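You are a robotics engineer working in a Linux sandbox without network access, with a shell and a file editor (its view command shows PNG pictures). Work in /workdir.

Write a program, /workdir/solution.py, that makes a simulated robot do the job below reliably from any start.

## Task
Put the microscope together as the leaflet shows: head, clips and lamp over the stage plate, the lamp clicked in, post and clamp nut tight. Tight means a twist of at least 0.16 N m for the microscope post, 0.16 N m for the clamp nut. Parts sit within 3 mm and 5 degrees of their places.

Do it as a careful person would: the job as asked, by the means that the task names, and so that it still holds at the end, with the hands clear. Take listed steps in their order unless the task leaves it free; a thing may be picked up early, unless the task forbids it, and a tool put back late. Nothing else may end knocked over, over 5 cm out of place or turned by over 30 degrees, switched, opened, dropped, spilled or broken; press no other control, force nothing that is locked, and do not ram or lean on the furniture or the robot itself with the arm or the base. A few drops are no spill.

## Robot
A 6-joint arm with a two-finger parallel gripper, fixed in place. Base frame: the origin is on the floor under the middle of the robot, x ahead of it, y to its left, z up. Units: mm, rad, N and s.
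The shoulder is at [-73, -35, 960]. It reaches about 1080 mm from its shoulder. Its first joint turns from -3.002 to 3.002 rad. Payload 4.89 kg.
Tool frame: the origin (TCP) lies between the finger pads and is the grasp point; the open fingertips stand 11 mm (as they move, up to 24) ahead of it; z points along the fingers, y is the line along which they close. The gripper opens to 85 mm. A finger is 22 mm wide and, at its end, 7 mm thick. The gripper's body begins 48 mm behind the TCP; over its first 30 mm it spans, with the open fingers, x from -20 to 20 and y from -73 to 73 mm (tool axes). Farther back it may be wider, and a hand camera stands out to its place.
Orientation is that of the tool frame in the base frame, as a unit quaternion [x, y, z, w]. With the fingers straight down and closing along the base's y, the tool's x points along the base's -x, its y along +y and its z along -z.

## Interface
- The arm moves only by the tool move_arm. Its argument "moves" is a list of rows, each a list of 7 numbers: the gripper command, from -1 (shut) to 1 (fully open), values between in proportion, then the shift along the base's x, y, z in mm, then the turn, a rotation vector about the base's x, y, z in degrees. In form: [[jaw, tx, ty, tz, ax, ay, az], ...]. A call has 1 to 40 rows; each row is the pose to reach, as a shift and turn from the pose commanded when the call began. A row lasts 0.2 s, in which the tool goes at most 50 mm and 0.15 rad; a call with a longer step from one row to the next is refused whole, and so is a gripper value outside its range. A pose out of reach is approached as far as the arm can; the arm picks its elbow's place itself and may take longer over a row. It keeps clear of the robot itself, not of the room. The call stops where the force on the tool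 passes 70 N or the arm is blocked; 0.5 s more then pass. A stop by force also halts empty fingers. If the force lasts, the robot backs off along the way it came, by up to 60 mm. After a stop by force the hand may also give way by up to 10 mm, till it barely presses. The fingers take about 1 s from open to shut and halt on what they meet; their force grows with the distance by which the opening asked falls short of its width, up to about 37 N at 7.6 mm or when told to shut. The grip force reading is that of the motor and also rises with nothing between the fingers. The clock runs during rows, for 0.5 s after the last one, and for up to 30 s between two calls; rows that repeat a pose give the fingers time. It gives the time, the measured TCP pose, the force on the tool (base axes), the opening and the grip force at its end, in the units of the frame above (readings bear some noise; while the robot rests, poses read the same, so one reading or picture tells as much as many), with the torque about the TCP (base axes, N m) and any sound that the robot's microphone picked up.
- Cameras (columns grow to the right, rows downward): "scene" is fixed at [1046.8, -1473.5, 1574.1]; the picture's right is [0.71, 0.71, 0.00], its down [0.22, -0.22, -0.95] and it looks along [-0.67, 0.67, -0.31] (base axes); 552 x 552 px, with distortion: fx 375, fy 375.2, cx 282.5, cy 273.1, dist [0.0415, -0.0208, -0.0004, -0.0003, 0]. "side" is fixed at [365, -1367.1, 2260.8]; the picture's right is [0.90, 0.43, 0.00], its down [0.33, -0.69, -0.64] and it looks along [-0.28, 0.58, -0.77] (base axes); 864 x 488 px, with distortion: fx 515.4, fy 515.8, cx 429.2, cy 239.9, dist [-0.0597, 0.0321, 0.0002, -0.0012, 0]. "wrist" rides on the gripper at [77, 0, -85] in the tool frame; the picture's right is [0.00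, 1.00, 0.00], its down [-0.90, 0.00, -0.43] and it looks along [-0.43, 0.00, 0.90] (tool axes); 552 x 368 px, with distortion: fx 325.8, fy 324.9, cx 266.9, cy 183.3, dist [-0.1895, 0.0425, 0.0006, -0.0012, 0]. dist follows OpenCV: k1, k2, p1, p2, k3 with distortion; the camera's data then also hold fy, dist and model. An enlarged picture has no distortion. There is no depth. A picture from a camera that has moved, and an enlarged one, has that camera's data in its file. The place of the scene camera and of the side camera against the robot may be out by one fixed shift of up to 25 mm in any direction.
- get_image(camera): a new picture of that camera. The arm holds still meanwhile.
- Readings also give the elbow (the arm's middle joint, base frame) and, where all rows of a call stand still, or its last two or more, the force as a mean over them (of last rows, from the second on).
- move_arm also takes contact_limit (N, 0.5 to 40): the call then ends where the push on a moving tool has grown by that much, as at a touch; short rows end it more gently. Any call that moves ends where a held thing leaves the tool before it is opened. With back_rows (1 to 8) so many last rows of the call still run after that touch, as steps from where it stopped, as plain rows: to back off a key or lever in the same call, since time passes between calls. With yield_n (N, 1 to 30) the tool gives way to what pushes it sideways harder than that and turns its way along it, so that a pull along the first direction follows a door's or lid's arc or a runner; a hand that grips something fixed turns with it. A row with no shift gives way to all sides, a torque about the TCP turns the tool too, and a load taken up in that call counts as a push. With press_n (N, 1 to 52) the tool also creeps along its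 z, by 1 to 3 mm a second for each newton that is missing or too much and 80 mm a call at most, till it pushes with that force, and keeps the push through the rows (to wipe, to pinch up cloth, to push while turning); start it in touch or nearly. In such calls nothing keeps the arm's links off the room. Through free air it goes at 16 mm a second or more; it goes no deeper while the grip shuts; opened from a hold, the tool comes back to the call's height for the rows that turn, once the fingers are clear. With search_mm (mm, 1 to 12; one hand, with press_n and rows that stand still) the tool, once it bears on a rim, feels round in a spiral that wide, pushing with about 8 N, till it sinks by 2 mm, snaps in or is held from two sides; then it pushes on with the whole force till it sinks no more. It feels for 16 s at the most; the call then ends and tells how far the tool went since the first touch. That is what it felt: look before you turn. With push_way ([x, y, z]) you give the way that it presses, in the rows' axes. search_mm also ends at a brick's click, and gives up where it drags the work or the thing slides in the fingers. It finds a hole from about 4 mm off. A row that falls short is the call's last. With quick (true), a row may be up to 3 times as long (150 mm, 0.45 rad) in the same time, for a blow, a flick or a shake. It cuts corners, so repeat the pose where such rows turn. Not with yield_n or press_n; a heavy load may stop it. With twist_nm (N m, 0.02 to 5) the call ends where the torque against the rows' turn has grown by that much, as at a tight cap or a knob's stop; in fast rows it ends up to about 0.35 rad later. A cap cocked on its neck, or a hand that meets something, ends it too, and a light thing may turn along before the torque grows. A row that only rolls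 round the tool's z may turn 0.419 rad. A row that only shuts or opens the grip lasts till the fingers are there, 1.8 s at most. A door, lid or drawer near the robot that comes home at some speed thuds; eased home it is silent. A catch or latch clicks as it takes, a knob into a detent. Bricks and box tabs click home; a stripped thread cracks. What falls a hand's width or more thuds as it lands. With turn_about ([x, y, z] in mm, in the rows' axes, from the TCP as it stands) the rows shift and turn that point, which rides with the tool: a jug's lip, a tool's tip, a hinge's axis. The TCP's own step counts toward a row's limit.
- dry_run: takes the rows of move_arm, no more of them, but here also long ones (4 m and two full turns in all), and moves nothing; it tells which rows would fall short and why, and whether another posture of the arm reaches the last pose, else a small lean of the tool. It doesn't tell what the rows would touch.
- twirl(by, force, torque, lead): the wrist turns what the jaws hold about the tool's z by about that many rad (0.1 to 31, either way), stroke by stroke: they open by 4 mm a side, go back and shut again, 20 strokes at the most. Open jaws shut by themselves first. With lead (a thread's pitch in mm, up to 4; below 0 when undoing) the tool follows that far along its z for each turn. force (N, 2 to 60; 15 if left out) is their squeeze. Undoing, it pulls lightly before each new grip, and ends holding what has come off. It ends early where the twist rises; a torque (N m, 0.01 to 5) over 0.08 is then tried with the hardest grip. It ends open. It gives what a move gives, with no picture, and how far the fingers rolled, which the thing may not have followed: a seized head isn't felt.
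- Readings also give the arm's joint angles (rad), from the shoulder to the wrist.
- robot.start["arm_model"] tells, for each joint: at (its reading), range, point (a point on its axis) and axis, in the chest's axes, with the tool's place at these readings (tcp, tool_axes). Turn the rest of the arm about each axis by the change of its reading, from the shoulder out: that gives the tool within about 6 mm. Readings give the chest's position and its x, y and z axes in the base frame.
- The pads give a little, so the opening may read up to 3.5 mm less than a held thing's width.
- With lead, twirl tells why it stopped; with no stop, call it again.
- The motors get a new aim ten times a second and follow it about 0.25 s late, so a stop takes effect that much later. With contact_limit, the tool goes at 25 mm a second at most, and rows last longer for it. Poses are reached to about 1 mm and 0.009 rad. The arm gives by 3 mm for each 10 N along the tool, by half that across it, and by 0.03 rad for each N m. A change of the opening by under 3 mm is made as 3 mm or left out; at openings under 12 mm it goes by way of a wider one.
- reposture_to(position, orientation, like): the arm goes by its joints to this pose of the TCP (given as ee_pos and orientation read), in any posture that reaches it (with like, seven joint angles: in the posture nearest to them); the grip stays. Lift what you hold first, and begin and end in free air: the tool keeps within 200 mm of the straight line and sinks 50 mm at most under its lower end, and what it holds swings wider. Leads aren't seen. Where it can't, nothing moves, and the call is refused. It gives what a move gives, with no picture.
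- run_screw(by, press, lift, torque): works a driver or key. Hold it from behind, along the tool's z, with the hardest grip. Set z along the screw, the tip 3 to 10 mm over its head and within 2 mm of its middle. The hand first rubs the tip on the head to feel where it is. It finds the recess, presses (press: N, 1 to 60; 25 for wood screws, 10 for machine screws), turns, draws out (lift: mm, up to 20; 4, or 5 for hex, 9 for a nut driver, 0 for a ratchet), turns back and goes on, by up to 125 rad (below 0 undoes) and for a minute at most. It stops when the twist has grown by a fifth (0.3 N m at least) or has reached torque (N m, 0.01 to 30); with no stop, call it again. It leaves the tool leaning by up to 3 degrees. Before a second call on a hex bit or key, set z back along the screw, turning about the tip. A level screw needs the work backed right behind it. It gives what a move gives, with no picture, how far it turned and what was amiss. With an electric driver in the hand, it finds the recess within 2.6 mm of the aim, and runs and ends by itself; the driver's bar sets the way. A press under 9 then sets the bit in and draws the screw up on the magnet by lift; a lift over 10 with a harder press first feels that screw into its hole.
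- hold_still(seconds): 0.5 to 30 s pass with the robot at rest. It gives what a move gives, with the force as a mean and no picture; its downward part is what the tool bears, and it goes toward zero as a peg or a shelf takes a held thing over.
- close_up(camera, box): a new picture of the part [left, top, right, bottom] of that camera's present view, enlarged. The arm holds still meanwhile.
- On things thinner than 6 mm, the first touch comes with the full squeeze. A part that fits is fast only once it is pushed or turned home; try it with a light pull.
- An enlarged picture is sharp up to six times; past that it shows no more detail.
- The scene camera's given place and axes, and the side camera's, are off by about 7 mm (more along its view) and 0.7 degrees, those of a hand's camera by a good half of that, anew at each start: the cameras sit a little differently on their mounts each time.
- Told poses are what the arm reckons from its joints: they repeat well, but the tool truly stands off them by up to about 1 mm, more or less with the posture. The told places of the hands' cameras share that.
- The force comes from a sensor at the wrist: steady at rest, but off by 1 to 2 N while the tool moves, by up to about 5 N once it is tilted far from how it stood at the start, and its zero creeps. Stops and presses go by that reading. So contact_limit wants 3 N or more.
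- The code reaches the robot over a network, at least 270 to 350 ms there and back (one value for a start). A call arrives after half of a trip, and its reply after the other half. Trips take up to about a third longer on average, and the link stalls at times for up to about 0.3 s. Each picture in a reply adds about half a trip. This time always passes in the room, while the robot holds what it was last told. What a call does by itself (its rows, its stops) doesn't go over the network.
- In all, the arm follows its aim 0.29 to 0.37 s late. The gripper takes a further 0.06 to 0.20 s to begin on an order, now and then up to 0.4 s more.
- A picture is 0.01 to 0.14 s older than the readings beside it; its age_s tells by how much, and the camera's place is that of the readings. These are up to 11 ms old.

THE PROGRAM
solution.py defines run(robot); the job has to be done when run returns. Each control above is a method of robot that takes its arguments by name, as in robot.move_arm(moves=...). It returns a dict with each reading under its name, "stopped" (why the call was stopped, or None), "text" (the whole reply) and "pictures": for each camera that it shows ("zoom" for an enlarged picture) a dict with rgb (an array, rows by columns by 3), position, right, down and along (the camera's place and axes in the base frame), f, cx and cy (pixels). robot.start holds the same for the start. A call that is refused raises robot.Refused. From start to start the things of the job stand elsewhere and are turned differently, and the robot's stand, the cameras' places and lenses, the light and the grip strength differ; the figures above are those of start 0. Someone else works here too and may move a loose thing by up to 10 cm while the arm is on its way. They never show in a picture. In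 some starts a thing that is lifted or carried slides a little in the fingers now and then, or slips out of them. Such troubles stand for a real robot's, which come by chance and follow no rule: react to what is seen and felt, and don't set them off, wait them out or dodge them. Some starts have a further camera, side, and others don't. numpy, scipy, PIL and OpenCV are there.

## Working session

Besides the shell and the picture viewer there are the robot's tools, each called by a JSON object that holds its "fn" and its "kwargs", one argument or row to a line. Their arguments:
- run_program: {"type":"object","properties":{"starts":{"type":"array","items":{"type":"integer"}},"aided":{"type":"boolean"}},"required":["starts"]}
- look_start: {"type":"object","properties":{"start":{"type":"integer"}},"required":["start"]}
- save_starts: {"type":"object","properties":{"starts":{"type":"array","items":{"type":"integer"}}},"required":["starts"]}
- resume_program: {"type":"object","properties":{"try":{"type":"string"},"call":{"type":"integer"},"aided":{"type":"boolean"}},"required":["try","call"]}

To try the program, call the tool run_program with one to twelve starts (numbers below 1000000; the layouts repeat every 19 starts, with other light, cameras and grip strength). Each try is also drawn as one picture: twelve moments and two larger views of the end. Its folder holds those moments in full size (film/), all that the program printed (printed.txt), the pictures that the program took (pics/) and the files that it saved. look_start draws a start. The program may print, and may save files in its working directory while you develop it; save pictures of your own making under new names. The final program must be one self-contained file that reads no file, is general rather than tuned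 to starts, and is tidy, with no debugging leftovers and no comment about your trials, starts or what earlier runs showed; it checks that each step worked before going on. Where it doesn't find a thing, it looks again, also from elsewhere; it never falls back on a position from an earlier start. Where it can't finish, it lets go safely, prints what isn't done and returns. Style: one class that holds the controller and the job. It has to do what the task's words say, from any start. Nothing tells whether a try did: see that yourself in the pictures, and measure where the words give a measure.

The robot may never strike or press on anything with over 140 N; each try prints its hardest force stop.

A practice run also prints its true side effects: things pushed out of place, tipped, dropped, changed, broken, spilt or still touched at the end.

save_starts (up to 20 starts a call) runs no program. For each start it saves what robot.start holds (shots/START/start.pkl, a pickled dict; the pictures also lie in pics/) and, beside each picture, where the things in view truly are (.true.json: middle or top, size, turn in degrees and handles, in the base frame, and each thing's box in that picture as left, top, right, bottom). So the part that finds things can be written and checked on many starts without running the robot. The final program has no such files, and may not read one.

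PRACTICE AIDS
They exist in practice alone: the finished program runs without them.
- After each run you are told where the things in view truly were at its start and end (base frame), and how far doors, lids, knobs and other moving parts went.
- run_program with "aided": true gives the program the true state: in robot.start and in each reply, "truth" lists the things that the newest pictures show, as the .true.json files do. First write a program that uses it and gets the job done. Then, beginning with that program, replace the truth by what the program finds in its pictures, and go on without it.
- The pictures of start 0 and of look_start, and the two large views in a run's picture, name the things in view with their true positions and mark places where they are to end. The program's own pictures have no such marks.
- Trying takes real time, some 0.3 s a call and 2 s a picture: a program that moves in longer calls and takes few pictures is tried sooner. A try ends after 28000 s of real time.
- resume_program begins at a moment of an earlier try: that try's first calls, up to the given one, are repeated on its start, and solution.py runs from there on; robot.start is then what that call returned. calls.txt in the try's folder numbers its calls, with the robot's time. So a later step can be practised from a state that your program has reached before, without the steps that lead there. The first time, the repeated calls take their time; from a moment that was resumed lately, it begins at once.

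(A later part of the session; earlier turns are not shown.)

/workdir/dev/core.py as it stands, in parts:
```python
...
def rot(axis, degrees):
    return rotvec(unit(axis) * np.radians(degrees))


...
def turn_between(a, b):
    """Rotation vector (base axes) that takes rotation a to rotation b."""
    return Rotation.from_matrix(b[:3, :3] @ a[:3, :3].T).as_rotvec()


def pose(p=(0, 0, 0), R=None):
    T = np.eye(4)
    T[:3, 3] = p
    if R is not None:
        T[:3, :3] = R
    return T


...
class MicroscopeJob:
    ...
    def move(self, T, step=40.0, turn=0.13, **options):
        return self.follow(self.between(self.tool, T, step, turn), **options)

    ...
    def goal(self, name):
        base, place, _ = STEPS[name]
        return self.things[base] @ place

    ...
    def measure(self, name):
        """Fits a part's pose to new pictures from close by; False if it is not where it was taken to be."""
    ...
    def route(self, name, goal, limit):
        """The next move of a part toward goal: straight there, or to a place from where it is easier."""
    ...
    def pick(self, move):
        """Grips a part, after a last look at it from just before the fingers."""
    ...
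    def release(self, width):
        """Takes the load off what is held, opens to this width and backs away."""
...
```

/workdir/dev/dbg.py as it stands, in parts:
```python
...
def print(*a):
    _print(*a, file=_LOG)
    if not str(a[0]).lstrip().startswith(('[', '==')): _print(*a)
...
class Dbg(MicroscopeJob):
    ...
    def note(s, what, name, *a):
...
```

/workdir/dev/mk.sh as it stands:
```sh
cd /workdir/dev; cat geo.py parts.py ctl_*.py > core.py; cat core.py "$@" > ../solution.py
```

```bash
cd /workdir/dev; cat ctl_3.py
```

```text
    def cloud(self, name):
        return apply(self.things[name], CLOUDS[kind_of(name)])

    def middle(self, name):
        return apply(self.things[name], MIDDLES[kind_of(name)])

    def shapes_near(self, centre, radius, without=()):
        return [s for name, T in self.things.items() if name not in without and name not in TRAYS
                and np.linalg.norm(self.cloud(name) - centre, axis=1).min() < radius
                for s in placed(SHAPES[kind_of(name)], T)]

    def covered(self, view, names):
        """The pixels of a view that these things take up."""
        height, width = view['image'].shape[:2]
        mask = np.zeros((height, width), bool)
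        for name in names:
            u, v = np.round(project(view, self.cloud(name))).astype(int).T
            inside = (u >= 0) & (u < width) & (v >= 0) & (v < height)
            mask[v[inside], u[inside]] = True
        return ndimage.binary_dilation(mask, iterations=int(2 * view['f'] / (view['T'][2, 3] - self.floor)) + 1)

    def classify(self, view, name):
        """Marks how dark, light or just colourless each pixel is; those of other known parts are left open."""
        image = view['image'] / self.white
        grey = image.mean(axis=2)
        bare_foot = self.covered(view, ['foot']) & (grey > 0.55) & (image[..., 2] < 0.95 * image[..., 0])
        plain = np.clip((0.125 - (image[..., 1] - image[..., 0]) / (grey + 0.05)) / 0.06, 0, 1) * ~bare_foot
        alike = 0.65 * bare_foot * (name in ('arm', 'head'))
        px = view['f'] / (view['T'][2, 3] - self.floor)
        maps = {OTHER: np.maximum(alike, ndimage.grey_closing(plain, int(20 * px))), CHROME: plain,
                DARK: plain * np.clip((0.66 - grey) / 0.15, 0, 1),
                LIGHT: alike + plain * np.clip((grey - 0.32) / 0.12, 0, 1)}
        known = self.covered(view, [other for other in self.things if other in STEPS and other != name])
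        known[[0, -1]] = known[:, [0, -1]] = True
        view['classes'] = {colour: np.where(known, np.nan, ndimage.maximum_filter(value, 3)).astype(np.float32)
                           for colour, value in maps.items()}

    def refine(self, name, T, views, reaches=(3, 2, 1.2, 0.7, 0.4, 0.3)):
        """Fits a part's pose to the views; returns it and how much of its outline was seen."""
        kind = kind_of(name)
        others = self.shapes_near(apply(T, MIDDLES[kind]), 110, [name])
        on_floor = abs(T[2, 2]) > 0.9998 and T[2, 3] < self.floor + 14
        tilt = 10 if kind in ('clip', 'lamp') else 0.2 if on_floor else 5
        return fit(SHAPES[kind], T, views, others, reaches, (5, 5, 4, tilt, tilt, 10), pivot=MIDDLES[kind])[:2]

    def areas_at(self, views, centre, size):
        """The levels on which a part near centre may lie: the bench or a tray, and the foot."""
        foot = self.things['foot']
        levels = [self.floor + 3]
        if np.all(np.abs(apply(inv(foot), centre)[:2]) < np.array([60, 85]) + size / 2):
            levels.append(self.floor + 22)
        return [(views, pose([*centre[:2], z], foot[:3, :3]), (size, size)) for z in levels]

    def recognise(self, name, areas, rests):
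        """Searches areas (views, pose, size) for a part in these rests; returns its likeliest pose and a score."""
        kind = kind_of(name)
        guesses = []
        for views, area, size in areas:
            for view in views:
                self.classify(view, name)
            guesses += [(*guess, views) for guess in sweep(views, SHAPES[kind], rests, area, size)
                        if apply(inv(self.things['foot']), guess[1][:3, 3])[1] < LEAFLET_DISTANCE - 10]
        best, tried, rough = (None, 0.0), [], rests is not RESTS[kind]
        for colours, T, views in sorted(guesses, key=lambda guess: -guess[0]):
            if len(tried) == (40 if rough else 12) or colours < best[1]:
                break
            if not any(np.all(np.less(apart(kind, T, U), (6, 12 if rough else 25))) for U in tried):
                tried.append(T)
                if rough:
                    T = self.refine(name, T, views, (7, 5, 4))[0]
                T, edges = self.refine(name, T, views)
                if colours * edges > best[1]:
                    best = (T, colours * edges)
        return best

    # ---------------------------------------------------------------- keeping track of the parts

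    def goal(self, name):
        base, place, _ = STEPS[name]
        return self.things[base] @ place

    def engaged(self, name):
        """Whether a part is on or in its seat, though perhaps not yet home."""
        base, _, depth = STEPS[name]
        if base not in self.things:
            return False
        T = inv(self.goal(name)) @ self.things[name]
        return np.hypot(*T[:2, 3]) < 5 and -4 < T[2, 3] < depth + 4 and T[2, 2] > 0.96

    def loose(self):
        return [name for name in self.things if name in STEPS and name not in self.done and not self.engaged(name)]

    def seated(self, name):
        """Whether a part is down in its seat, whichever way it points."""
        T = inv(self.goal(name)) @ self.things[name]
        leeway = 1 + 0.2 * self.corrections[name]
        tilt = np.degrees(np.arccos(min(1, T[2, 2])))
        height, slope = (1.7, 2.5) if name == 'plate' else (2.3, 9)
        return self.engaged(name) and abs(T[2, 3]) < height * leeway and tilt < slope * leeway

    def sits(self, name):
        """Whether a part is seated, fastened if it has to be, and points the right way."""
        if name in FASTENED or kind_of(name) in ROUND:
            return self.seated(name) and (name in self.fastened or name not in FASTENED)
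        turn = np.degrees(turn_between(self.things[name], self.goal(name))[2])
        return self.seated(name) and abs(turn) < (1.1 if name == 'arm' else 2) * (1 + 0.3 * self.corrections[name])

    def measure(self, name):
        """Fits a part's pose to new pictures from close by; False if it is not where it was taken to be."""
        kind, start, engaged = kind_of(name), self.things[name], self.engaged(name)
        views = self.views[name] = self.look(self.cloud(name), 2, 220, [name])
        best = self.refine(name, start, views)

        def consider(T, *reaches):
            nonlocal best
            if T is not None:
                T, support = self.refine(name, T, views, *reaches)
                best = (T, support) if support > best[1] + 0.02 else best

        if engaged:
            goal = self.goal(name)
            consider(pose(goal[:3, 3], swing(start[:3, 2], goal[:3, 2]) @ start[:3, :3]), (1.2, 0.7, 0.4, 0.3))
        for turn in sorted(range(-180, 180, 3), key=abs)[1:] if engaged and kind not in ROUND else ():
            if best[1] > (0.75 if abs(turn) < 10 else 0.6 if abs(turn) < 30 else 0.5):
                break
            consider(start @ pose(R=rot(Z, turn)))
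        if best[1] < (0.5 if engaged else 0.8):
            consider(self.recognise(name, self.areas_at(views, self.middle(name), 48), RESTS[kind])[0])
        if best[1] < 0.52:
            views += self.look(apply(pose(self.middle(name)), [[-50, -50, -10], [50, 50, 20]]), 3, 260, [name])
            best = self.refine(name, best[0], views)
            for rests in (RESTS[kind], any_rests(kind)):
                consider(self.recognise(name, self.areas_at(views[2:], self.middle(name), 64), rests)[0])
        self.note('measure', name, best[1], best[0])
        if best[1] > 0.48:
            self.things[name] = best[0]
        return best[1] > 0.48

    def locate(self, name):
        """Finds a part's exact pose; if it is gone, searches from its last place outward."""
        if name in self.things:
            if self.measure(name):
                return
            self.last_seen[name] = self.middle(name)
            del self.things[name]
        foot = self.things['foot']
        near = self.last_seen.get(name, foot[:3, 3])
        base, _, depth = STEPS[name]
        if name != 'plate' and base in self.done + ['foot'] and (
                np.linalg.norm(near - self.goal(name)[:3, 3]) < RADII[kind_of(name)] + depth + 30):
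            self.things[name] = self.goal(name)
            if self.measure(name):
                return
            del self.things[name]
        tiles = apply(foot, list(itertools.product((0, -230, 230, -460, 460), (40, -110), [0])))
        for centre in [near] + sorted(tiles, key=lambda tile: np.linalg.norm(tile - near)):
            area = pose([*centre[:2], self.floor], foot[:3, :3])
            try:
                views = self.look(apply(area, [[-120, -110, 0], [120, 110, 40]]), 3, 420)
            except Trouble:
                continue
            T, score = self.recognise(name, self.areas_at(views, centre, 280), RESTS[kind_of(name)])
            self.note('search', name, score, T)
            if score > 0.13:
                self.things[name] = T
                if self.measure(name):
                    return
                del self.things[name]
        raise Trouble('it cannot be found', weight=3)

    def review(self, name):
        """Looks whether the loose parts round this one are still in their places, and finds those that aren't."""
        near = [other for other in self.loose()
                if other != name and np.linalg.norm(self.middle(other) - self.middle(name)) < 200]
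        if near:
            views = self.look(np.vstack([self.cloud(other) for other in near]), 1, 380, near)
            for other in near:
                T, support = self.refine(other, self.things[other], views, (2, 1.2, 0.7))
                if support < 0.4 or apart(kind_of(other), T, self.things[other])[0] > 6:
                    self.note('review', other, support, T)
                    self.locate(other)

    def inspect(self):
        """Looks over the assembly from several sides; a part that seems out of place counts as not done."""
        assembly = self.done + ['foot']
        views = self.look(np.vstack([self.cloud(name) for name in assembly]), 4, 280, assembly)
        self.check_foot(views)
        for name in [name for name in self.done if name not in self.doubtful]:
            T, support = self.refine(name, self.things[name], views)
            self.note('inspect', name, support, T)
            before, self.things[name] = self.things[name], T
            if support < 0.5 or not self.sits(name):
                self.done.remove(name)
            self.things[name] = before

    def shift(self, base, T):
        """Takes T as the pose of base, and lets the parts fitted to it go along."""
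        change = T @ inv(self.things[base])
        self.things[base] = T
        for name in self.done:
            if STEPS[name][0] == base:
                self.shift(name, change @ self.things[name])

    def base_stands(self, base):
        """Looks past the held part whether what it goes onto is still in its place."""
        view = self.picture(self.middle(base), RADII[base] + 10)
        view['hand'] += placed(SHAPES[kind_of(self.held)], self.tool @ self.grasp)
        others = self.shapes_near(self.things[base][:3, 3], 150, [base, self.held])
        T, support = max((fit(SHAPES[base], self.things[base], [view], others, (*wide, 2.5, 1.6, 1, 0.6, 0.4, 0.3),
                              (3, 3, 0.05, 0.02, 0.02, 2))[:2] for wide in ((), (7, 5, 4))), key=lambda found: found[1])
        self.note('base', base, support, T)
        if support > 0.6 and apart(base, T, self.things[base])[0] > 2.5:
            self.shift(base, T)
        return support > 0.35

    def check_foot(self, views=None):
        """Looks whether the foot still stands in its place, and finds it again if it does not."""
        others = self.shapes_near(self.middle('foot'), 150, ['foot'])
        views = views or self.look(self.cloud('foot'), 2, 380, self.done + ['foot'])
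        self.jolted = False
        guesses = [self.things['foot']] + [T for T in map(self.foot_in, views) if T is not None]
        for guess in guesses:
            guess = pose([*guess[:2, 3], self.floor + 22], guess[:3, :3])
            T, support = fit(SHAPES['foot'], guess, views, others, (8, 5, 3, 2, 1, 0.5), (9, 9, 0.05, 0.01, 0.01, 5))[:2]
            self.note('foot', 'foot', support, T)
            if support > 0.6:
                if np.any(np.greater(apart('foot', T, self.things['foot']), (1.0, 0.6))):
                    self.shift('foot', T)
                return
```

```bash
cd /workdir/dev; cat ctl_4.py; cat dbg.py; cat sm.sh lg.sh
```

```text
    # ---------------------------------------------------------------- keeping clear

    def obstacles(self, *without):
        return np.vstack([self.cloud(name) for name in self.things if name not in without and name != self.held])

    def ground(self, T):
        """The height of what lies under T: a tray's floor or the bench."""
        over = any(np.all(np.abs((inv(self.things[name]) @ T)[:2, 3]) < [155, 120]) for name in TRAYS if name in self.things)
        return self.floor + 4 * over

    def elbow_room(self, T, boxes):
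        """The least of the reach to spare, the wrist's gap to bench and parts, and the gap to the leaflet."""
        _, joints, spare = self.posture(T)
        corners = apply(T, corners_of(boxes))
        x, y, z = apply(inv(self.things['foot']), np.vstack([corners, joints])).T
        radius = np.r_[np.zeros(len(corners)), [WRIST_RADIUS] * len(joints)]
        leaflet = np.max([0.9 * (LEAFLET_DISTANCE + 0.5 * z - y), z - 270, np.abs(x) - 330], axis=0) - radius
        gaps = [joints[:, 2].min() - self.floor - 25]
        if gaps[0] < 320:
            gaps += [np.linalg.norm(joints - apply(P, MIDDLES[kind_of(name)]), axis=1).min() - RADII[kind_of(name)]
                     for name, P in self.things.items() if name in STEPS and name != self.held]
        return min(spare + 10, leaflet.min(), min(gaps) - WRIST_RADIUS)

    def clearance(self, T, cloud):
        """The gap in mm between the hand at T, with what it holds, and everything else."""
        bodies = [(T, hand_boxes(self.width))]
        if self.held:
            load = CLOUDS[kind_of(self.held)]
            bodies.append((T @ self.grasp, np.array([[load.min(axis=0), load.max(axis=0)]])))
        least = min(30, self.elbow_room(*bodies[0]))
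        for P, boxes in bodies:
            p = apply(inv(P), cloud)
            p = p[p[:, 2] < boxes[:, 1, 2].max() + 30]
            p = p[np.all((p > boxes[:, 0].min(axis=0) - 30) & (p < boxes[:, 1].max(axis=0) + 30), axis=1)]
            gaps = np.linalg.norm(np.clip(p, boxes[:, :1], boxes[:, 1:]) - p, axis=2)
            least = min(gaps.min(initial=least), apply(P, corners_of(boxes))[:, 2].min() - self.floor - 4)
        return least

    def backed(self, T):
        """T drawn back along the fingers till the hand is in the clear."""
        cloud = self.obstacles()[::2]
        ways = [T @ pose(-back * Z) for back in range(30, 111, 10)]
        return max(ways, key=lambda U: min(12, self.clearance(U, cloud)))

    def raised(self, T, height):
        """T brought up to this height, and in toward the shoulder as far as the reach asks."""
        T = pose([*T[:2, 3], max(height, T[2, 3])], T[:3, :3])
        inward = unit((self.shoulder - T[:3, 3]) * [1, 1, 0])
        for _ in range(30):
            if self.posture(T)[2] > 3:
                break
            T = pose(5 * inward) @ T
        return T

    def travel(self, goal):
        """Goes to goal, up and over whatever stands in the way."""
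        cloud = self.obstacles()[::3]
        best = (-np.inf, None)
        for rise in (None, 0, 25, 50, 80, 110, 150, 200, 260, 330):
            stops = [self.tool, goal]
            if rise is not None:
                stops[1:1] = [self.raised(T, max(self.tool[2, 3], goal[2, 3]) + rise) for T in stops]
            middle = stops[len(stops) // 2 - 1:][:2]
            gap = min(self.clearance(T, cloud) for T in middle[:1] + self.between(*middle, 20))
            if gap > best[0]:
                best = (gap, stops)
            if gap >= 12:
                break
        gap, stops = best
        if gap < 3:
            raise Trouble('there is no free way for the hand')
        step = 30 if self.held else 45
        if not self.follow([T for a, b in zip(stops, stops[1:]) for T in self.between(a, b, step) + [b]], settle=1):
            raise Trouble('the arm was stopped on its way')

    def look(self, points, count=2, distance=230, without=()):
        """Views of these points from count well spread places that the hand can take."""
        centre = (points.min(axis=0) + points.max(axis=0)) / 2
        radius = np.linalg.norm(points - centre, axis=1).max() + 8
        bearing = np.degrees(np.arctan2(*(centre - self.shoulder)[1::-1]))
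        cloud, blockers = self.obstacles()[::3], self.shapes_near(centre, 160, without)
        points = points[::1 + len(points) // 150]
        places = []
        for turn, slant, farther in itertools.product(range(-120, 121, 30), (8, 24, 38, 52), (0, 70)):
            T = self.viewpoint(centre, distance + farther, bearing + turn, slant)
            if self.clearance(T, cloud) > 14:
                eye = apply(T, CAMERA_MOUNT[:3, 3])
                seen = np.mean(cast(blockers, eye, points)[0] > 0.99)
                places.append((T, unit(eye - centre), seen - abs(slant - 24) / 150 - abs(turn) / 900 - farther / 300))
        if not places:
            raise Trouble('there is no place to look from')
        chosen = []
        for _ in range(count):
            chosen.append(max(places, key=lambda place: place[2] + min(
                [0.8] + [np.arccos(min(1, place[1] @ other[1])) + 0.1 * np.linalg.norm(turn_between(place[0], other[0]))
                         for other in chosen])))
        way = sorted((place[0] for place in chosen), key=lambda T: self.posture(T)[0][3])
        roll = self.posture(self.tool)[0][3]
        if abs(self.posture(way[-1])[0][3] - roll) < abs(self.posture(way[0])[0][3] - roll):
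            way.reverse()
        views = []
        for T in way:
            self.travel(T)
            views.append(self.picture(centre, radius))
        return views

    # ---------------------------------------------------------------- choosing a grip

    @staticmethod
    def grips(kind, T):
        """Ways to grip a part: the tool's pose in its frame with the fingertips on its axis, and the strip gripped."""
        flat = np.degrees(np.arctan2(T[2, 1], T[2, 0]))
        found = []
        for y, low, high, width, turns in GRIPS[kind]:
            if kind == 'lamp' and abs(T[2, 2]) < 0.7:
                turns = turns + [flat, flat + 180]
            for turn, lean, share in itertools.product(turns, np.arange(-180, 180, 7.5), (0.15, 0.45, 0.75, 1.05)):
                R = rot(Z, turn) @ rot(Y, lean) @ DOWN
                G = pose([0, y, low + share * (high - low)], R) @ pose([0, 0, -tip(width)])
                strip = apply(inv(G), y * Y + np.outer(np.arange(low, high, 0.5), Z))
                strip = strip[np.abs(strip[:, 0]) < 10, 2] - tip(width)
                depth = min(strip.max() + 8 * abs(np.sin(np.radians(lean))), strip.min() + 32)
                if abs(lean) > 5 or share < 0.2:
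                    grip = dict(G=G, width=width, lean=lean, strip=strip, depth=depth)
                    found.append(dict(grip, least=grip_cost(grip, depth)))
        return found

    def room(self, T, width, play, cloud):
        """How far the hand at T can go on along its z, opened by play a side and as far from all beside it."""
        boxes = hand_boxes(width)
        low, high = boxes[:, 0, :2] - play * 0.7, boxes[:, 1, :2] + play * 0.7
        low[:3, 1], high[4:7, 1] = width / 2 + 0.5, -width / 2 - 0.5
        high[:4, 1] += play
        low[4:8, 1] -= play
        low[8:], high[8:], boxes[8:, 1, 2] = boxes[8:, 0, :2] - 8, boxes[8:, 1, :2] + 8, boxes[8:, 1, 2] + 6
        x, y, z = apply(inv(T), cloud).T
        near = (np.abs(y) < high[:, 1].max()) & (z < np.where(np.abs(x) < 25, 65, -25))
        x, y, z = x[near], y[near], z[near]
        inside = (x > low[:, :1]) & (x < high[:, :1]) & (y > low[:, 1:]) & (y < high[:, 1:])
        ahead = np.where(inside, z - boxes[:, 1, 2:], 40).min(initial=40)
        lowest = apply(T, corners_of(hand_boxes(width + 2 * play)) + (tip(width) - tip(width + 2 * play)) * Z)[:, 2].min()
        return min(ahead, (lowest - self.ground(T)) / -T[2, 2]) - 1.3 / -T[2, 2]

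    def station(self, name, T, grips, final=False):
        """A place where a part may be taken or put: its poses there, what is near, and how each grip would lean."""
        kind = kind_of(name)
        cloud = self.obstacles(name)
        away = np.linalg.norm(cloud[:, :2] - T[:2, 3], axis=1)
        cloud = cloud[(away < 160 + 2 * (cloud[:, 2] - self.floor)) & ((away < 65) | (np.arange(len(cloud)) % 3 == 0))]
        poses = np.array(spins(kind, T))
        tools = np.einsum('sij,gjk->gsik', poses[:, :3, :3], np.array([grip['G'][:3, :3] for grip in grips]))
        up = tools[..., 2, :]
        lean = (np.arccos(np.clip(-up[..., 2], -1, 1)) / 0.8) ** 2 + (up[..., 1] / 0.3) ** 2
        lean[(up[..., 2] > -0.4) | (np.abs(up[..., 1]) > 0.45)] = np.inf
        for tool in self.failed_grips:
            if np.linalg.norm(tool[:3, 3] - T[:3, 3]) < 2 * RADII[kind] + 20:
                lean += 1.5 * (np.einsum('gsik,ik->gs', tools, tool[:3, :3]) > 2.8)
        if final:
            lean += np.array([[np.inf if grip['width'] < 8 or kind in SCREWED and grip['lean']
                               else (grip['lean'] / (40 if kind == 'lamp' else 20)) ** 2] for grip in grips])
        return dict(kind=kind, poses=poses, cloud=np.vstack([cloud, cloud[::3] - 15 * Z]), lean=lean, known={})

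    @staticmethod
    def blocks_sight(cloud, tool, target):
        """Whether a point of the cloud stands in the camera's line of sight to target."""
        way = unit(apply(tool, CAMERA_MOUNT[:3, 3]) - target)
        offsets = cloud[cloud[:, 2] > target[2] + 15] - target
        return np.any(np.sum(offsets ** 2, axis=1) - (offsets @ way) ** 2 < 50)

    def option(self, station, grips, i):
        """The best way to have the part in grip i at a station: cost, depth, play and the part's pose."""
        if i not in station['known']:
            grip, ways = grips[i], []
            for P, lean in zip(station['poses'], station['lean'][i]):
                if lean < np.inf:
                    tool = P @ grip['G']
                    spare = min(self.elbow_room(pose(up * Z) @ tool, hand_boxes(60)) for up in (0, 30))
                    if spare > 12:
                        blind = self.blocks_sight(station['cloud'], tool, apply(P, MIDDLES[station['kind']]))
                        ways.append((lean + 6 / spare + 0.1 * self.posture(tool)[0][3] ** 2 + 1.5 * blind, P))
            best = (np.inf, (np.inf, 0, 0, None))
            for (cost, P), (play, risk) in itertools.product(sorted(ways, key=lambda way: way[0]), ((6, 0), (3.5, 1), (2, 3))):
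                if cost + risk + grip['least'] < best[0] - 0.1:
                    near = np.vstack([station['cloud'], apply(P, CLOUDS[station['kind']][::2])])
                    depth = min(self.room(P @ grip['G'], grip['width'], play, near), grip['depth'])
                    if cost + risk + grip_cost(grip, depth) < best[0]:
                        best = (cost + risk + grip_cost(grip, depth), (cost + risk, depth, play, P))
            station['known'][i] = best[1]
        return station['known'][i]

    def link(self, a, b, grips, limit):
        """The best move of a part from station a to b in one grip, if there is one that costs less than limit."""
        bounds = a['lean'].min(axis=1) + b['lean'].min(axis=1) + [grip['least'] for grip in grips]
        best = None
        for i in np.argsort(bounds):
            if bounds[i] >= limit - 0.3:
                break
            take = self.option(a, grips, i)
            if take[0] + b['lean'][i].min() + grip_cost(grips[i], take[1]) < limit:
                put = self.option(b, grips, i)
                depth = min(take[1], put[1])
                cost = take[0] + put[0] + grip_cost(grips[i], depth)
                if cost < limit:
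                    limit = cost
                    best = dict(grips[i], cost=cost, depth=depth, G=grips[i]['G'] @ pose(depth * Z),
                                take=take[3], take_play=take[2], put=put[3], put_play=put[2])
        return best

    def lay_bys(self, name, rests, shun=None):
        """Poses in which a part may be set down, in these rests, at the freest spot of each tray."""
        kind, cloud = kind_of(name), self.obstacles(name)[::2]
        poses = []
        for tray_pose in (self.things[tray_name] for tray_name in TRAYS if tray_name in self.things):
            spots = apply(tray_pose, list(itertools.product(range(-100, 101, 10), range(-60, 61, 10), [0])))
            gaps = np.linalg.norm(spots[:, None, :2] - cloud[:, :2], axis=2)
            free = (gaps - 0.4 * (cloud[:, 2] - self.floor)).min(axis=1)
            far = np.maximum(0, np.linalg.norm((spots - self.shoulder)[:, :2], axis=1) - 720)
            if shun is not None:
                free[np.linalg.norm((spots - shun)[:, :2], axis=1) < 125] = -np.inf
            best = spots[np.argmax(free - far / 5)]
            for rest in rests if free.max() > -np.inf else ():
                alike = kind in ROUND and abs(rest[2, 2]) > 0.99
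                poses += [pose(best, rot(Z, yaw)) @ rest for yaw in range(0, 360, 360 if alike else 30)]
        plan = KDTree(cloud[:, :2])
        return [P for P in poses if plan.query(apply(P, CLOUDS[kind][::3])[:, :2])[0].min() > 6]

    def route(self, name, goal, limit):
        """The next move of a part toward goal: straight there, or to a place from where it is easier."""
        kind, T = kind_of(name), self.things[name]
        grips = self.grips(kind, T)
        start, end = self.station(name, T, grips), self.station(name, goal, grips, True)
        best = self.link(start, end, grips, limit)
        total = best['cost'] if best else np.inf
        if total < 7:
            return dict(best, name=name, aim='goal')
        best = best and dict(best, name=name, aim='goal')
        if kind == 'clip' and T[2, 2] < -0.5:
            places = [(P, 'flip') for P in self.lay_bys(name, [pose(-28 * Y) @ resting(kind, rot(X, FLIP_ANGLE), 6)])]
        else:
            places = [(P, 'floor') for P in self.lay_bys(name, [r for r in floor_rests(kind) if r[2, 2] > T[2, 2] - 0.2])]
        if kind == 'lamp' and 'optics-tray' in self.things:
            places += [(self.things['optics-tray'] @ pose(LAMP_HOLDER, rot(Z, yaw)), 'holder') for yaw in range(0, 360, 30)]
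        for P, aim in places:
            middle = self.station(name, P, grips)
            first = self.link(start, middle, grips, min(limit, total - 2))
            if first:
                cost = first['cost'] + 2 * (aim == 'holder')
                if aim != 'flip':
                    second = self.link(middle, end, grips, min(limit, total - cost))
                    cost += second['cost'] if second else 22 - 8 * P[2, 2] if P[2, 2] > T[2, 2] + 0.4 else np.inf
                if cost < total - 0.2:
                    best, total = dict(first, name=name, aim=aim), cost
        return best

    def aside(self, name, shun):
        """A move that sets a part down, as it lies, well away from the point shun, if there is one."""
        kind, T = kind_of(name), self.things[name]
        grips = self.grips(kind, T)
        start, best = self.station(name, T, grips), None
        for P in self.lay_bys(name, [r for r in floor_rests(kind) if abs(r[2, 2] - T[2, 2]) < 0.2], shun):
            best = self.link(start, self.station(name, P, grips), grips, best['cost'] - 0.2 if best else 9) or best
        return best and dict(best, name=name, aim='floor')

    def plan(self, name, goal):
        """The next move to make for a part; where it is hemmed in, that of a loose neighbour."""
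        move = self.route(name, goal, 7.5)
        if move:
            return move
        here = self.cloud(name)[::4]
        gaps = {other: np.linalg.norm(self.cloud(other)[::4, None] - here, axis=2).min()
                for other in self.loose() if other != name}
        neighbours = sorted((other for other in gaps if gaps[other] < 60), key=gaps.get)
        for others in [[other] for other in neighbours] + [neighbours] * (len(neighbours) > 1):
            hidden = {other: self.things.pop(other) for other in others}
            helps = self.route(name, goal, 7.5)
            self.things.update(hidden)
            for other in others if helps else ():
                self.locate(other)
                move = self.aside(other, here.mean(axis=0))
                if move:
                    return move
        move = self.route(name, goal, 15)
        if not move:
            raise Trouble('there is no way to grip it', weight=2)
        return move


import pickle, os, glob, time
np.set_printoptions(suppress=True, precision=1, linewidth=220)
_STD = ('time_s','ee_pos','orientation','contact_force','wrist_torque','gripper_width','grasp_force','joint angles','elbow','chest position','chest axes',"joints allow a turn about the tool's z of", 'truth', 'mean force')
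_LOG = open('log.txt', 'w', buffering=1); _print = print
def print(*a):
    _print(*a, file=_LOG)
    if not str(a[0]).lstrip().startswith(('[', '==')): _print(*a)
class Count:
    def __init__(s, r): s.r = r; s.n = 0; s.start = r.start; s.Refused = r.Refused
    def __getattr__(s, k):
        f = getattr(s.r, k)
        def g(**kw):
            s.n += 1
            try: return f(**kw)
            except s.Refused as e:
                print(f'[{s.n}] REFUSED', k, e); raise
        return g
def rel(A, B):
    D = inv(A) @ B
    return f'{D[:3,3]} {np.degrees(turn_between(pose(), D))}'
class Dbg(MicroscopeJob):
    tag = ''
    def __init__(s, robot, state=None):
        robot = Count(robot)
        if state is None: super().__init__(robot)
        else:
            d = pickle.load(open(state, 'rb')); s.robot = robot; robot.n = d.pop('n'); reply = d.pop('reply')
            s.corrections = dict.fromkeys(STEPS, 0); s.failed_grips, s.doubtful, s.jolted = [], [], False; s.__dict__.update(d); s.views = {}; MicroscopeJob.take(s, reply)
    def save(s, t):
        d = {k: v for k, v in s.__dict__.items() if k not in ('robot', 'views')}; d['n'] = s.robot.n; d['reply'] = {k: v for k, v in s.reply.items() if k != 'pictures'}
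        pickle.dump(d, open(f's{s.robot.n:03d}.pkl', 'wb')); print(f'== [{s.robot.n}] t={s.reply["time_s"]:.0f} {t}')
    def make_view(s, shot):
        v = super().make_view(shot)
        pickle.dump(dict(pic=shot, p=s.tool[:3,3], R=s.tool[:3,:3], q=None, w=s.width, err=s.camera_error, things=dict(s.things), held=s.held, grasp=s.grasp, white=s.white, done=list(s.done), floor=s.floor), open(f'v{s.robot.n:03d}{s.tag}.pkl','wb'))
        return v
    def take(s, reply):
        super().take(reply)
        ex = [x for x in reply['text'].split('\n') if x.split(':')[0] not in _STD and 'changed by as much as was asked' not in x]
        if ex and getattr(s.robot, 'n', 0): print(f'   [{s.robot.n}] w={s.width} F={s.force}', ' | '.join(ex)[:300])
    def note(s, what, name, *a):
        n = s.robot.n
        if what == 'step': s.tag = '_' + name.replace(' ', ''); return s.save(name)
        if what == 'plan':
            g = name; lean = [np.degrees(np.arccos(min(1, -(P @ g['G'])[2,2]))) for P in (g['take'], g['put'])]
            return print(f'[{n}] plan', g['name'], g['aim'], 'cost %.1f lean (%.0f %.0f) w %.0f held %.1f play %s %s' % (g['cost'], *lean, g['width'], .5*np.sum(g['strip'] < g['depth']-.7), g['take_play'], g['put_play']))
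        v, T = a[:2]
        if T is None: return print(f'[{n}]', what, name, v)
        if len(a) > 2:
            ref = a[2]
            if what in ('grasp', 'shut'):
                m = MIDDLES[kind_of(name)]; txt = f'{apply(T, m) - apply(ref, m)} {np.degrees(turn_between(ref, T))} w={s.width}'
            else: txt = rel(ref, T) + f' F={s.force}'
        else:
            txt = (rel(s.things[name], T) if name in s.things else '') + f' at {apply(T, MIDDLES[kind_of(name)])} tilt {np.degrees(np.arccos(min(1, T[2,2]))):.0f}'
            if what == 'inspect' or what == 'measure' and s.engaged(name): txt = 'GOAL ' + rel(s.goal(name), T)
        print(f'[{n}] {what} {name} {v:.2f}', txt)
# sm.sh run-prefix : troubles and notable lines
for d in /workdir/runs/$1*; do echo "#### $(basename $d)"; grep -v "^   \[\|\] \(before\|base\|down\|shut\|grasp\|measure\|touch\|felt\|twirl\|inspect\|survey\|pressed\|foot\|flipped\) \|^== \|plan [a-z 0-9]* goal" $d/log.txt | cut -c1-120 | head -${2:-25}; grep "left the tool\|thud\|crack\|blocked\|force" $d/log.txt | cut -c1-160 | head -5;  grep "^== " $d/log.txt | awk '{printf "%s%s%s ", $4,$5,$2} END {print ""}'; done
# lg.sh rundir [from-pattern] : condensed log
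f=/workdir/runs/$1/log.txt
grep -v "\] \(before\|base\|down\|shut\|grasp\|plan\) \|went since\|fingers rolled" $f | cut -c1-${2:-130}
```

```bash
cd /workdir/dev; mkdir -p bak6; cp geo.py parts.py ctl_*.py dbg.py bak6/; sh sm.sh 031; for d in /workdir/runs/031*; do echo $d; grep "twist\|twirl\|measure arm.*GOAL" $d/log.txt | grep -v "^   " | awk '/twist None/ {printf "%.2f ", $4; next} {print substr($0,1,90)}'; done
```

```text
#### 031_start59
[133] turned lamp 0.00 [0.  0.1 0.8] [ 0.1  0.  -0.2] F=[ 0.5 -0.1  0.3]
[163] twist None 0.22
[164] twist None 0.26
[165] twist None 0.28
[166] twist None 0.32
[167] twist None 0.32
[168] twist None 0.29000000000000004
[169] twist None 0.45
[241] turned arm 0.00 [-0.2  0.1 -0.1] [1.1 0.3 0.1] F=[ 1.  -0.3  1.5]
[271] twist None 0.11
[272] twist None 0.18
[273] twist None 0.18
[274] twist None 0.22999999999999998
[341] turned head 0.00 [ 0.8  0.7 -0.3] [ 0.7 -1.2  0.2] F=[-0.7 -1.1  1. ]
arm: there is no way to grip it
arm: there is no way to grip it
The microscope is assembled.
plate[30] clip1[54] clip2[78] lamp[102] post[141] ring[176] arm[205] nut[248] plate[289] arm[293] head[297] plate[356] arm[360] plate[388] eyepiece1[392] eyepiece2[420] 
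#### 031_start60
[118] plan lamp floor cost 1.8 lean (1 0) w 18 held 16.0 play 6 6
[160] turned lamp 0.00 [-0.5  0.2  0.9] [ 0.1  0.1 -0.2] F=[ 0.  -0.6  0.3]
[190] twist None 0.15
[191] twist None 0.18
[192] twist None 0.18
[193] twist None 0.13999999999999999
[194] twist None 0.16
[195] twist None 0.21
[196] twist None 0.19
[197] twist None 0.22999999999999998
[198] twist None 0.27
[199] twist None 0.29
[200] twist None 0.27999999999999997
[201] twist None 0.3
[202] twist None 0.27999999999999997
[203] twist None 0.24
[204] twist None 0.22999999999999998
[205] twist None 0.19999999999999998
[206] twist None 0.16999999999999998
[207] twist None 0.19999999999999998
[208] twist None 0.16999999999999998
[209] twist None 0.24
[210] twist None 0.33
[211] twist None 0.27
[212] twist None 0.24
plate[30] clip1[59] clip2[88] lamp[112] post[168] ring[222] plate[276] arm[280] nut[304] plate[341] plate[361] arm[365] head[383] plate[419] lamp[423] eyepiece1[427] eyepiece2[455] plate[489] 
#### 031_start62
[113] plan lamp floor cost 1.9 lean (15 15) w 18 held 14.5 play 6 6
[160] turned lamp 0.00 [-0.6  0.3  1.2] [0.2 0.2 0.3] F=[1.  2.7 2. ]
[190] twist None 0.16
[191] twist None 0.2
[192] twist None 0.25
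[193] twist None 0.25
[194] twist None 0.3
[195] twist None 0.29
[196] twist None 0.3
[197] twist None 0.26999999999999996
[198] twist None 0.39999999999999997
[274] twist None 0.09000000000000001
[275] twist None 0.12000000000000001
[276] twist None 0.15
[277] twist None 0.16999999999999998
[278] twist None 0.19999999999999998
[279] twist None 0.24
[309] turned arm 0.00 [ 0.6  1.  -0.2] [-0.4  0.1 -0.3] F=[ 0.2 -0.3  0.5]
The microscope is assembled.
plate[30] clip1[54] clip2[78] lamp[107] post[168] ring[205] arm[229] nut[253] plate[294] arm[298] head[316] plate[352] clip1[356] eyepiece1[360] eyepiece2[388] 
#### 031_start63
[144] turned lamp 0.00 [ 0.  -0.3  1.7] [ 0.2  0.2 -0. ] F=[-0.3  0.   0.3]
[174] twist None 0.19
[175] twist None 0.19999999999999998
[176] twist None 0.19
[177] twist None 0.25
[178] twist None 0.29
[179] twist None 0.26
[180] twist None 0.29
[181] twist None 0.32
[182] twist None 0.33
[183] twist None 0.27999999999999997
[184] twist None 0.27999999999999997
[185] twist None 0.22
[186] twist None 0.21
[187] twist None 0.18
[188] twist None 0.26
[189] twist None 0.31
[190] twist None 0.39
[266] twist None 0.16
[267] twist None 0.16999999999999998
[268] twist None 0.22999999999999998
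[294] turned arm 0.00 [ 0.4  0.  -0.2] [-0.4  0.1  0.6] F=[-1.4 -1.7  0. ]
The microscope is assembled.
plate[36] clip1[65] clip2[89] lamp[113] post[152] ring[197] arm[221] nut[245] arm[283] head[301] plate[337] eyepiece1[341] eyepiece2[369] clip2[403] 
#### 031_start64
[144] turned lamp 0.00 [-0.2 -0.3  1.3] [ 0.2  0.1 -0.1] F=[0. 0. 0.]
[174] twist None 0.11
[175] twist None 0.11
[176] twist None 0.14
[177] twist None 0.18
[178] twist None 0.22
[179] twist None 0.19
[180] twist None 0.16
[181] twist None 0.12
[182] twist None 0.09
[183] twist None 0.1
[184] twist None 0.1
[185] twist None 0.18
[186] twist None 0.22
[187] twist None 0.17
[188] twist None 0.17
[189] twist None 0.16
[190] twist None 0.12
[191] twist None 0.1
[192] twist None 0.11
[193] twist None 0.18
[194] twist None 0.21
[195] twist None 0.19
[196] twist None 0.18
[197] twist None 0.15
   [244] w=15.2 F=[-0.6 -0.3 -0.4] stopped in row 5: the held thing left the tool; the commanded pose is now the measured one
plate[30] clip1[54] clip2[78] lamp[102] post[152] ring[206] arm[230] nut[285] plate[325] arm[329] head[347] eyepiece1[383] eyepiece2[411] plate[445] lamp[449] 
#### 031_start65
plate: it does not go into its place
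[157] plan lamp floor cost 1.3 lean (2 0) w 18 held 16.0 play 6 6
[204] turned lamp 0.00 [0.4 0.2 1.3] [ 0.3  0.3 -0.2] F=[0.2 0.6 0.3]
[234] twist None 0.17
[235] twist None 0.18
[236] twist None 0.23
[237] twist None 0.25
[238] twist None 0.27
[239] twist None 0.29000000000000004
[240] twist None 0.30000000000000004
[241] twist None 0.31000000000000005
[242] twist None 0.33999999999999997
[243] twist None 0.38
[326] twist None 0.19
[327] twist None 0.25
[353] turned arm 0.00 [ 0.5  0.6 -0. ] [-0.3  0.2  0.8] F=[0.3 0.2 0.1]
The microscope is assembled.
plate[30] clip1[98] clip2[122] lamp[151] post[212] ring[250] arm[279] nut[303] arm[342] head[360] eyepiece1[396] eyepiece2[424] plate[458] 
/workdir/runs/031_start59
[159] twirl post 3.26 [1.  0.1 1.8] [ -0.5   0.9 140.2] F=[ 0.2 -0.1  1.2]
[160] twirl post 3.66 [1.  0.2 1.4] [ -0.5  -0.3 -20.9] F=[ 0.4 -0.3  0.9]
0.22 0.26 0.28 0.32 0.32 0.29 0.45 [234] measure arm 0.70 GOAL [-0.  -0.1 -0.4] [0.8 0.3 1.5]
[248] measure arm 0.71 GOAL [-0.1  0.3 -0.2] [ 1.1  0.4 -0. ]
[266] twirl nut 4.79 [0.6 0.5 3.5] [ -1.1  -0.5 149.7] F=[0.4 0.1 0.9]
[267] twirl nut 2.29 [1.1 0.3 6. ] [ -0.6  -0.1 150.3] F=[0.3 0.1 0.9]
[268] twirl nut 1.22 [ 0.8 -0.   7.1] [ 0.6 -0.2 54.6] F=[0.7 0.2 1. ]
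0.11 0.18 0.18 0.23 [297] measure arm 0.71 GOAL [ 0.1  0.2 -0. ] [ 0.1  0.4 -1. ]
[307] measure arm 0.71 GOAL [ 0.5  0.4 -0.4] [ 0.1  0.2 -1. ]
[334] measure arm 0.68 GOAL [-0.1  0.1 -0.8] [-0.4  1.  -2.1]
[364] measure arm 0.70 GOAL [ 0.3  0.2 -0.7] [ 0.2  0.6 -2.1]
[372] measure arm 0.69 GOAL [ 0.1  0.4 -0.4] [-0.1  0.9 -2.3]
[380] measure arm 0.70 GOAL [-0.1  0.4 -0.1] [ 0.1  0.7 -2. ]
/workdir/runs/031_start60
[186] twirl post 2.70 [0.2 0.1 2.5] [  0.6  -0.7 149.3] F=[-0.4 -0.2  0.3]
[187] twirl post 2.30 [-0.2  0.2  2.9] [  0.4   0.3 -15.5] F=[-0.3 -0.3  0.1]
0.15 0.18 0.18 0.14 0.16 0.21 0.19 0.23 0.27 0.29 0.28 0.30 0.28 0.24 0.23 0.20 0.17 0.20 0.17 0.24 0.33 0.27 0.24 0.21 0.19 0.16 [304] measure arm 0.70 GOAL [ 0.4  0.4 -0.2] [ 1.2  0.3 -0.4]
[320] twirl nut 4.07 [0.4 0.4 3.1] [  0.2  -1.  159.6] F=[-0.3 -0.6  0.3]
[321] twirl nut 2.27 [0.5 0.4 4.9] [  0.2  -0.3 159.5] F=[-0.4 -0.4  0.5]
[322] twirl nut 1.67 [0.2 0.2 5.5] [ 0.5  0.3 44.7] F=[-0.5 -0.7  0.1]
0.22 0.23 [369] measure arm 0.68 GOAL [ 0.3  0.8 -0.9] [-0.3  0.4  9.1]
[383] measure arm 0.69 GOAL [ 0.6  0.4 -0. ] [-0.   0.3  0.2]
[393] measure arm 0.68 GOAL [0.6 0.2 0.2] [-0.   0.3  0.1]
/workdir/runs/031_start62
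[186] twirl post 2.79 [-0.6 -0.5  2.3] [  1.1  -0.3 139.5] F=[-0.1  0.3  0.4]
[187] twirl post 1.00 [-1.4 -0.2  4.1] [  0.4   0.8 -21.1] F=[-0.2  0.1  0.3]
0.16 0.20 0.25 0.25 0.30 0.29 0.30 0.27 0.40 [253] measure arm 0.71 GOAL [ 0.1  0.7 -0.5] [0.8 0.  0.4]
[269] twirl nut 5.60 [-0.5  0.5  1.6] [  0.6  -0.6 139.7] F=[-0.6  0.1  0.4]
[270] twirl nut 3.50 [0.1 0.1 3.7] [  0.6  -0.4 139. ] F=[-0.3  0.3  0.3]
[271] twirl nut 2.80 [-0.2 -0.2  4.4] [ 0.5  0.1 52.6] F=[-0.4  0.4  0.4]
0.09 0.12 0.15 0.17 0.20 0.24 [302] measure arm 0.69 GOAL [0.6 0.8 0. ] [-0.   0.2 -1.4]
[316] measure arm 0.70 GOAL [0.4 0.7 0.2] [ 0.1  0.2 -0.2]
[326] measure arm 0.71 GOAL [0.5 1.  0.4] [ 0.1  0.2 -0.2]
/workdir/runs/031_start63
[170] twirl post 2.97 [-0.7  0.4  2.6] [  0.1   0.8 139.7] F=[ 0.3 -0.2 -0.1]
[171] twirl post 2.57 [-0.4  0.2  3. ] [ -0.4   0.7 -20.4] F=[-0.4  0.6 -0.1]
0.19 0.20 0.19 0.25 0.29 0.26 0.29 0.32 0.33 0.28 0.28 0.22 0.21 0.18 0.26 0.31 0.39 [245] measure arm 0.78 GOAL [0.2 0.2 0.2] [ 1.2  0.  -0.2]
[261] twirl nut 5.21 [ 0.7 -0.2  2. ] [ -0.3  -0.5 139.7] F=[ 0.8 -0.1 -0.2]
[262] twirl nut 2.62 [0.4 0.  4.6] [  1.3   0.1 139. ] F=[ 0.3  0.2 -0.1]
[263] twirl nut 2.61 [ 0.3 -0.3  4.6] [ 0.4  0.  47.1] F=[0.5 0.2 0.1]
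0.16 0.17 0.23 [287] measure arm 0.75 GOAL [ 0.3  0.5 -0.3] [-0.2  0.3  2.7]
[301] measure arm 0.73 GOAL [0.2 0.3 0.4] [0.  0.3 0.6]
[311] measure arm 0.75 GOAL [ 0.4  0.2 -0.2] [-0.2  0.1  0.5]
/workdir/runs/031_start64
[170] twirl post 2.47 [ 1.  -0.3  2.4] [  0.3  -0.8 139. ] F=[-0.6 -0.2  0. ]
[171] twirl post 2.37 [0.4 0.1 2.5] [  0.2  -0.3 -17.6] F=[-0.3 -0.7  0.4]
0.11 0.11 0.14 0.18 0.22 0.19 0.16 0.12 0.09 0.10 0.10 0.18 0.22 0.17 0.17 0.16 0.12 0.10 0.11 0.18 0.21 0.19 0.18 0.15 0.13 0.11 [277] measure arm 0.73 GOAL [-0.1  0.7 -0.1] [1.3 0.3 0.1]
[301] twirl nut 4.69 [ 0.8 -0.2  2.8] [ -0.6   0.3 139.3] F=[-0.9 -0.6 -0.7]
[302] twirl nut 3.29 [-0.   0.7  4.2] [ -0.6  -1.  138.7] F=[-0.9 -0.3  0.4]
[303] twirl nut 2.59 [0.6 0.4 4.9] [ 0.1 -0.6 52.7] F=[-0.3 -0.7 -0.1]
0.10 0.14 0.16 0.20 0.23 [333] measure arm 0.72 GOAL [ 0.2  0.5 -0.3] [-0.   0.1 -7.8]
[347] measure arm 0.71 GOAL [-0.1  0.5  0.4] [ 0.2  0.4 -0.4]
[357] measure arm 0.71 GOAL [-0.2  0.4  0.3] [ 0.   0.2 -0.5]
/workdir/runs/031_start65
[230] twirl post 3.98 [-1.2  0.3  2.5] [ -0.6   0.  159.9] F=[ 0.3  0.4 -0.1]
[231] twirl post 2.78 [-0.5  0.4  3.7] [-0.4 -0.1 99.9] F=[0.3 0.9 0.3]
0.17 0.18 0.23 0.25 0.27 0.29 0.30 0.31 0.34 0.38 [303] measure arm 0.75 GOAL [0.4 0.8 0.1] [ 1.2  0.5 -0. ]
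[321] twirl nut 5.73 [-0.1  0.2  3.1] [ -0.5  -0.8 159.8] F=[0.6 0.5 0.2]
[322] twirl nut 2.23 [ 0.7 -0.4  6.6] [ -0.4  -0.6 159.5] F=[0.5 0.1 0.6]
[323] twirl nut 1.43 [-0.3 -0.5  7.4] [ 1.  -0.1 55.7] F=[0.6 0.  0.3]
0.19 0.25 [346] measure arm 0.75 GOAL [ 0.6  0.7 -0.1] [-0.3  0.2  5.7]
[360] measure arm 0.72 GOAL [0.3 0.7 0.6] [0.1 0.3 0.8]
[370] measure arm 0.73 GOAL [0.3 0.9 0.5] [0.  0.4 0.8]
```

View /workdir/runs/031_start59/film.png

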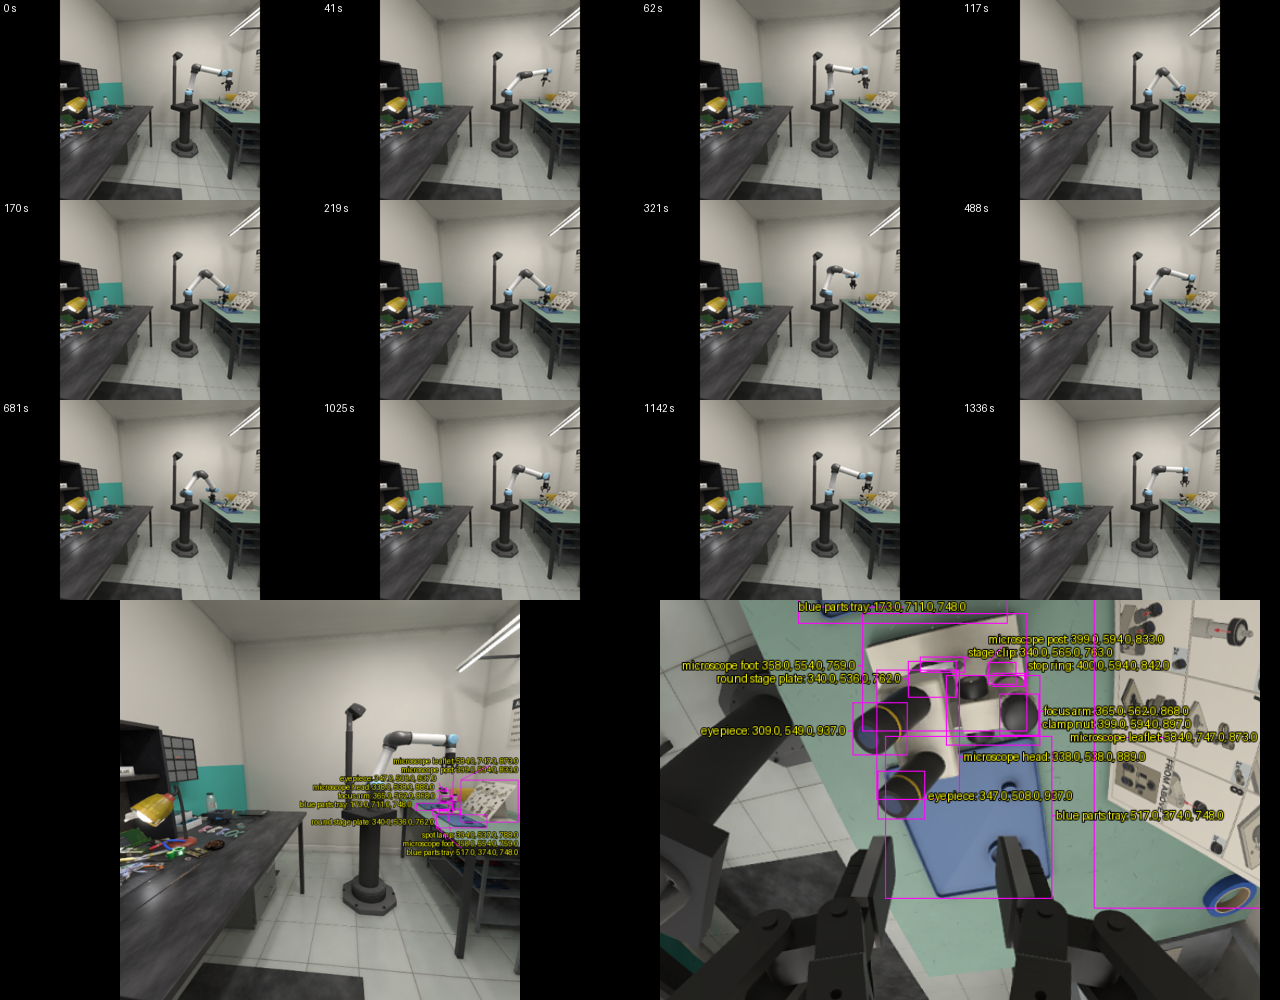

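```bash
cd /workdir/dev; cat r6.py; cat r5.py | head -40; ls /workdir/runs/031_start64/ | grep "^s" | tr '\n' ' '; sed -n 320,346p /workdir/runs/031_start64/calls.txt | cut -c1-150
```

```text
def run(robot):
    def show(t):
        r = robot.get_image(camera='scene')
        print(t, [(x['name'][-5:], x['yaw']) for x in r['truth'] if any(k in x['name'] for k in ('foot', 'post'))])
        return r
    def roll(deg, n, jaw=-1, **o):
        r = robot.move_arm(moves=[[jaw, 0, 0, 0, 0, 0, -deg * (i + 1) / n] for i in range(n)], **o)
        show(f"roll {deg} in {n}: {np.degrees(r['joint angles'][-1]):.1f} {r['wrist_torque'][2]} {r['gripper_width']} {r['grasp_force']} {r['stopped']}")
    def jaws(j): robot.move_arm(moves=[[j, 0, 0, 0, 0, 0, 0]] * 2)
    show(robot.start['wrist_torque'])
    jaws(-1)
    for k in range(20): roll(3, 2)
def run(robot):
    j = Dbg(robot, '/workdir/runs/015_start28/s170.pkl')
    j.measure('post')
    m = j.route('post', j.goal('post'), 15); j.note('plan', m); j.pick(m); j.free_force = j.force
    T0 = j.tool; t0 = np.array(j.reply['wrist_torque'])
    for a in [2,4,6,8,10,12,15,18,21,25,30,35,40,50,60,70,80]:
        j.move(T0 @ pose(R=rot(Z, a)), turn=0.02)
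        print('[0] a', a, np.degrees(turn_between(T0, j.tool)), np.round(np.array(j.reply['wrist_torque']) - t0, 3).tolist())
        if 'crack' in j.reply['text']: break
    j.release(32)
s030.pkl s054.pkl s078.pkl s102.pkl s152.pkl s206.pkl s230.pkl s285.pkl s325.pkl s329.pkl s347.pkl s383.pkl s411.pkl s445.pkl s449.pkl solution.py 320 985.5 s move_arm
321 985.9 s close_up
322 989.5 s move_arm
323 989.8 s close_up
324 993.4 s move_arm
325 993.8 s close_up
326 999.7 s move_arm
327 1000.1 s close_up
328 1004.8 s move_arm
329 1005.1 s close_up
330 1010.5 s move_arm
331 1010.8 s close_up
332 1015.0 s move_arm
333 1015.3 s close_up
334 1018.9 s move_arm
335 1024.6 s move_arm
336 1025.0 s close_up
337 1028.3 s move_arm
338 1030.9 s move_arm
339 1031.2 s close_up
340 1034.9 s move_arm
341 1036.4 s move_arm
342 1038.1 s move_arm
343 1040.4 s move_arm
344 1044.0 s move_arm
345 1044.4 s close_up
346 1048.8 s move_arm
```

```bash
cd /workdir/dev; cat > r7.py <<'EOF'

import os
def run(robot):
    j = Dbg(robot, STATE)
    def truth(t):
        r = robot.get_image(camera='scene')
        return [(x['name'][-4:], x['yaw']) for x in r['truth'] if any(k in x['name'] for k in ('foot', 'post', 'focus', 'nut'))]
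    print('start', truth(0))
    j.measure('arm')
    m = j.route('arm', j.goal('arm'), 15); j.note('plan', m); j.pick(m); j.free_force = j.force
    T0 = j.tool; t0 = np.array(j.reply['wrist_torque']); f0 = j.force; c = j.goal('arm')[:3, 3]
    print('gripped', truth(0))
    for a in ANGLES:
        j.move(pose(c, rot(Z, a)) @ pose(-c) @ T0, step=1, turn=0.015)
        tq = np.array(j.reply['wrist_torque']) - t0 + np.cross(j.tool[:3, 3] - c, j.force - f0) / 1000
        print('a', a, '%.1f' % np.degrees(turn_between(T0, j.tool))[2], '%.3f' % tq[2], j.force - f0, truth(0))
        if 'crack' in j.reply['text']: break
    j.release(80)
    print('end', truth(0))
EOF
cat > r7a.py <<'EOF'
STATE = '/workdir/runs/031_start64/s329.pkl'
ANGLES = [2, 4, 6, 8, 6, 4, 2, 0, -2, -4, -6, -9, -12, -15, -18, -21, -25, -30, -35]
EOF
sh mk.sh dbg.py r7.py r7a.py
```

```text
(no output)
```

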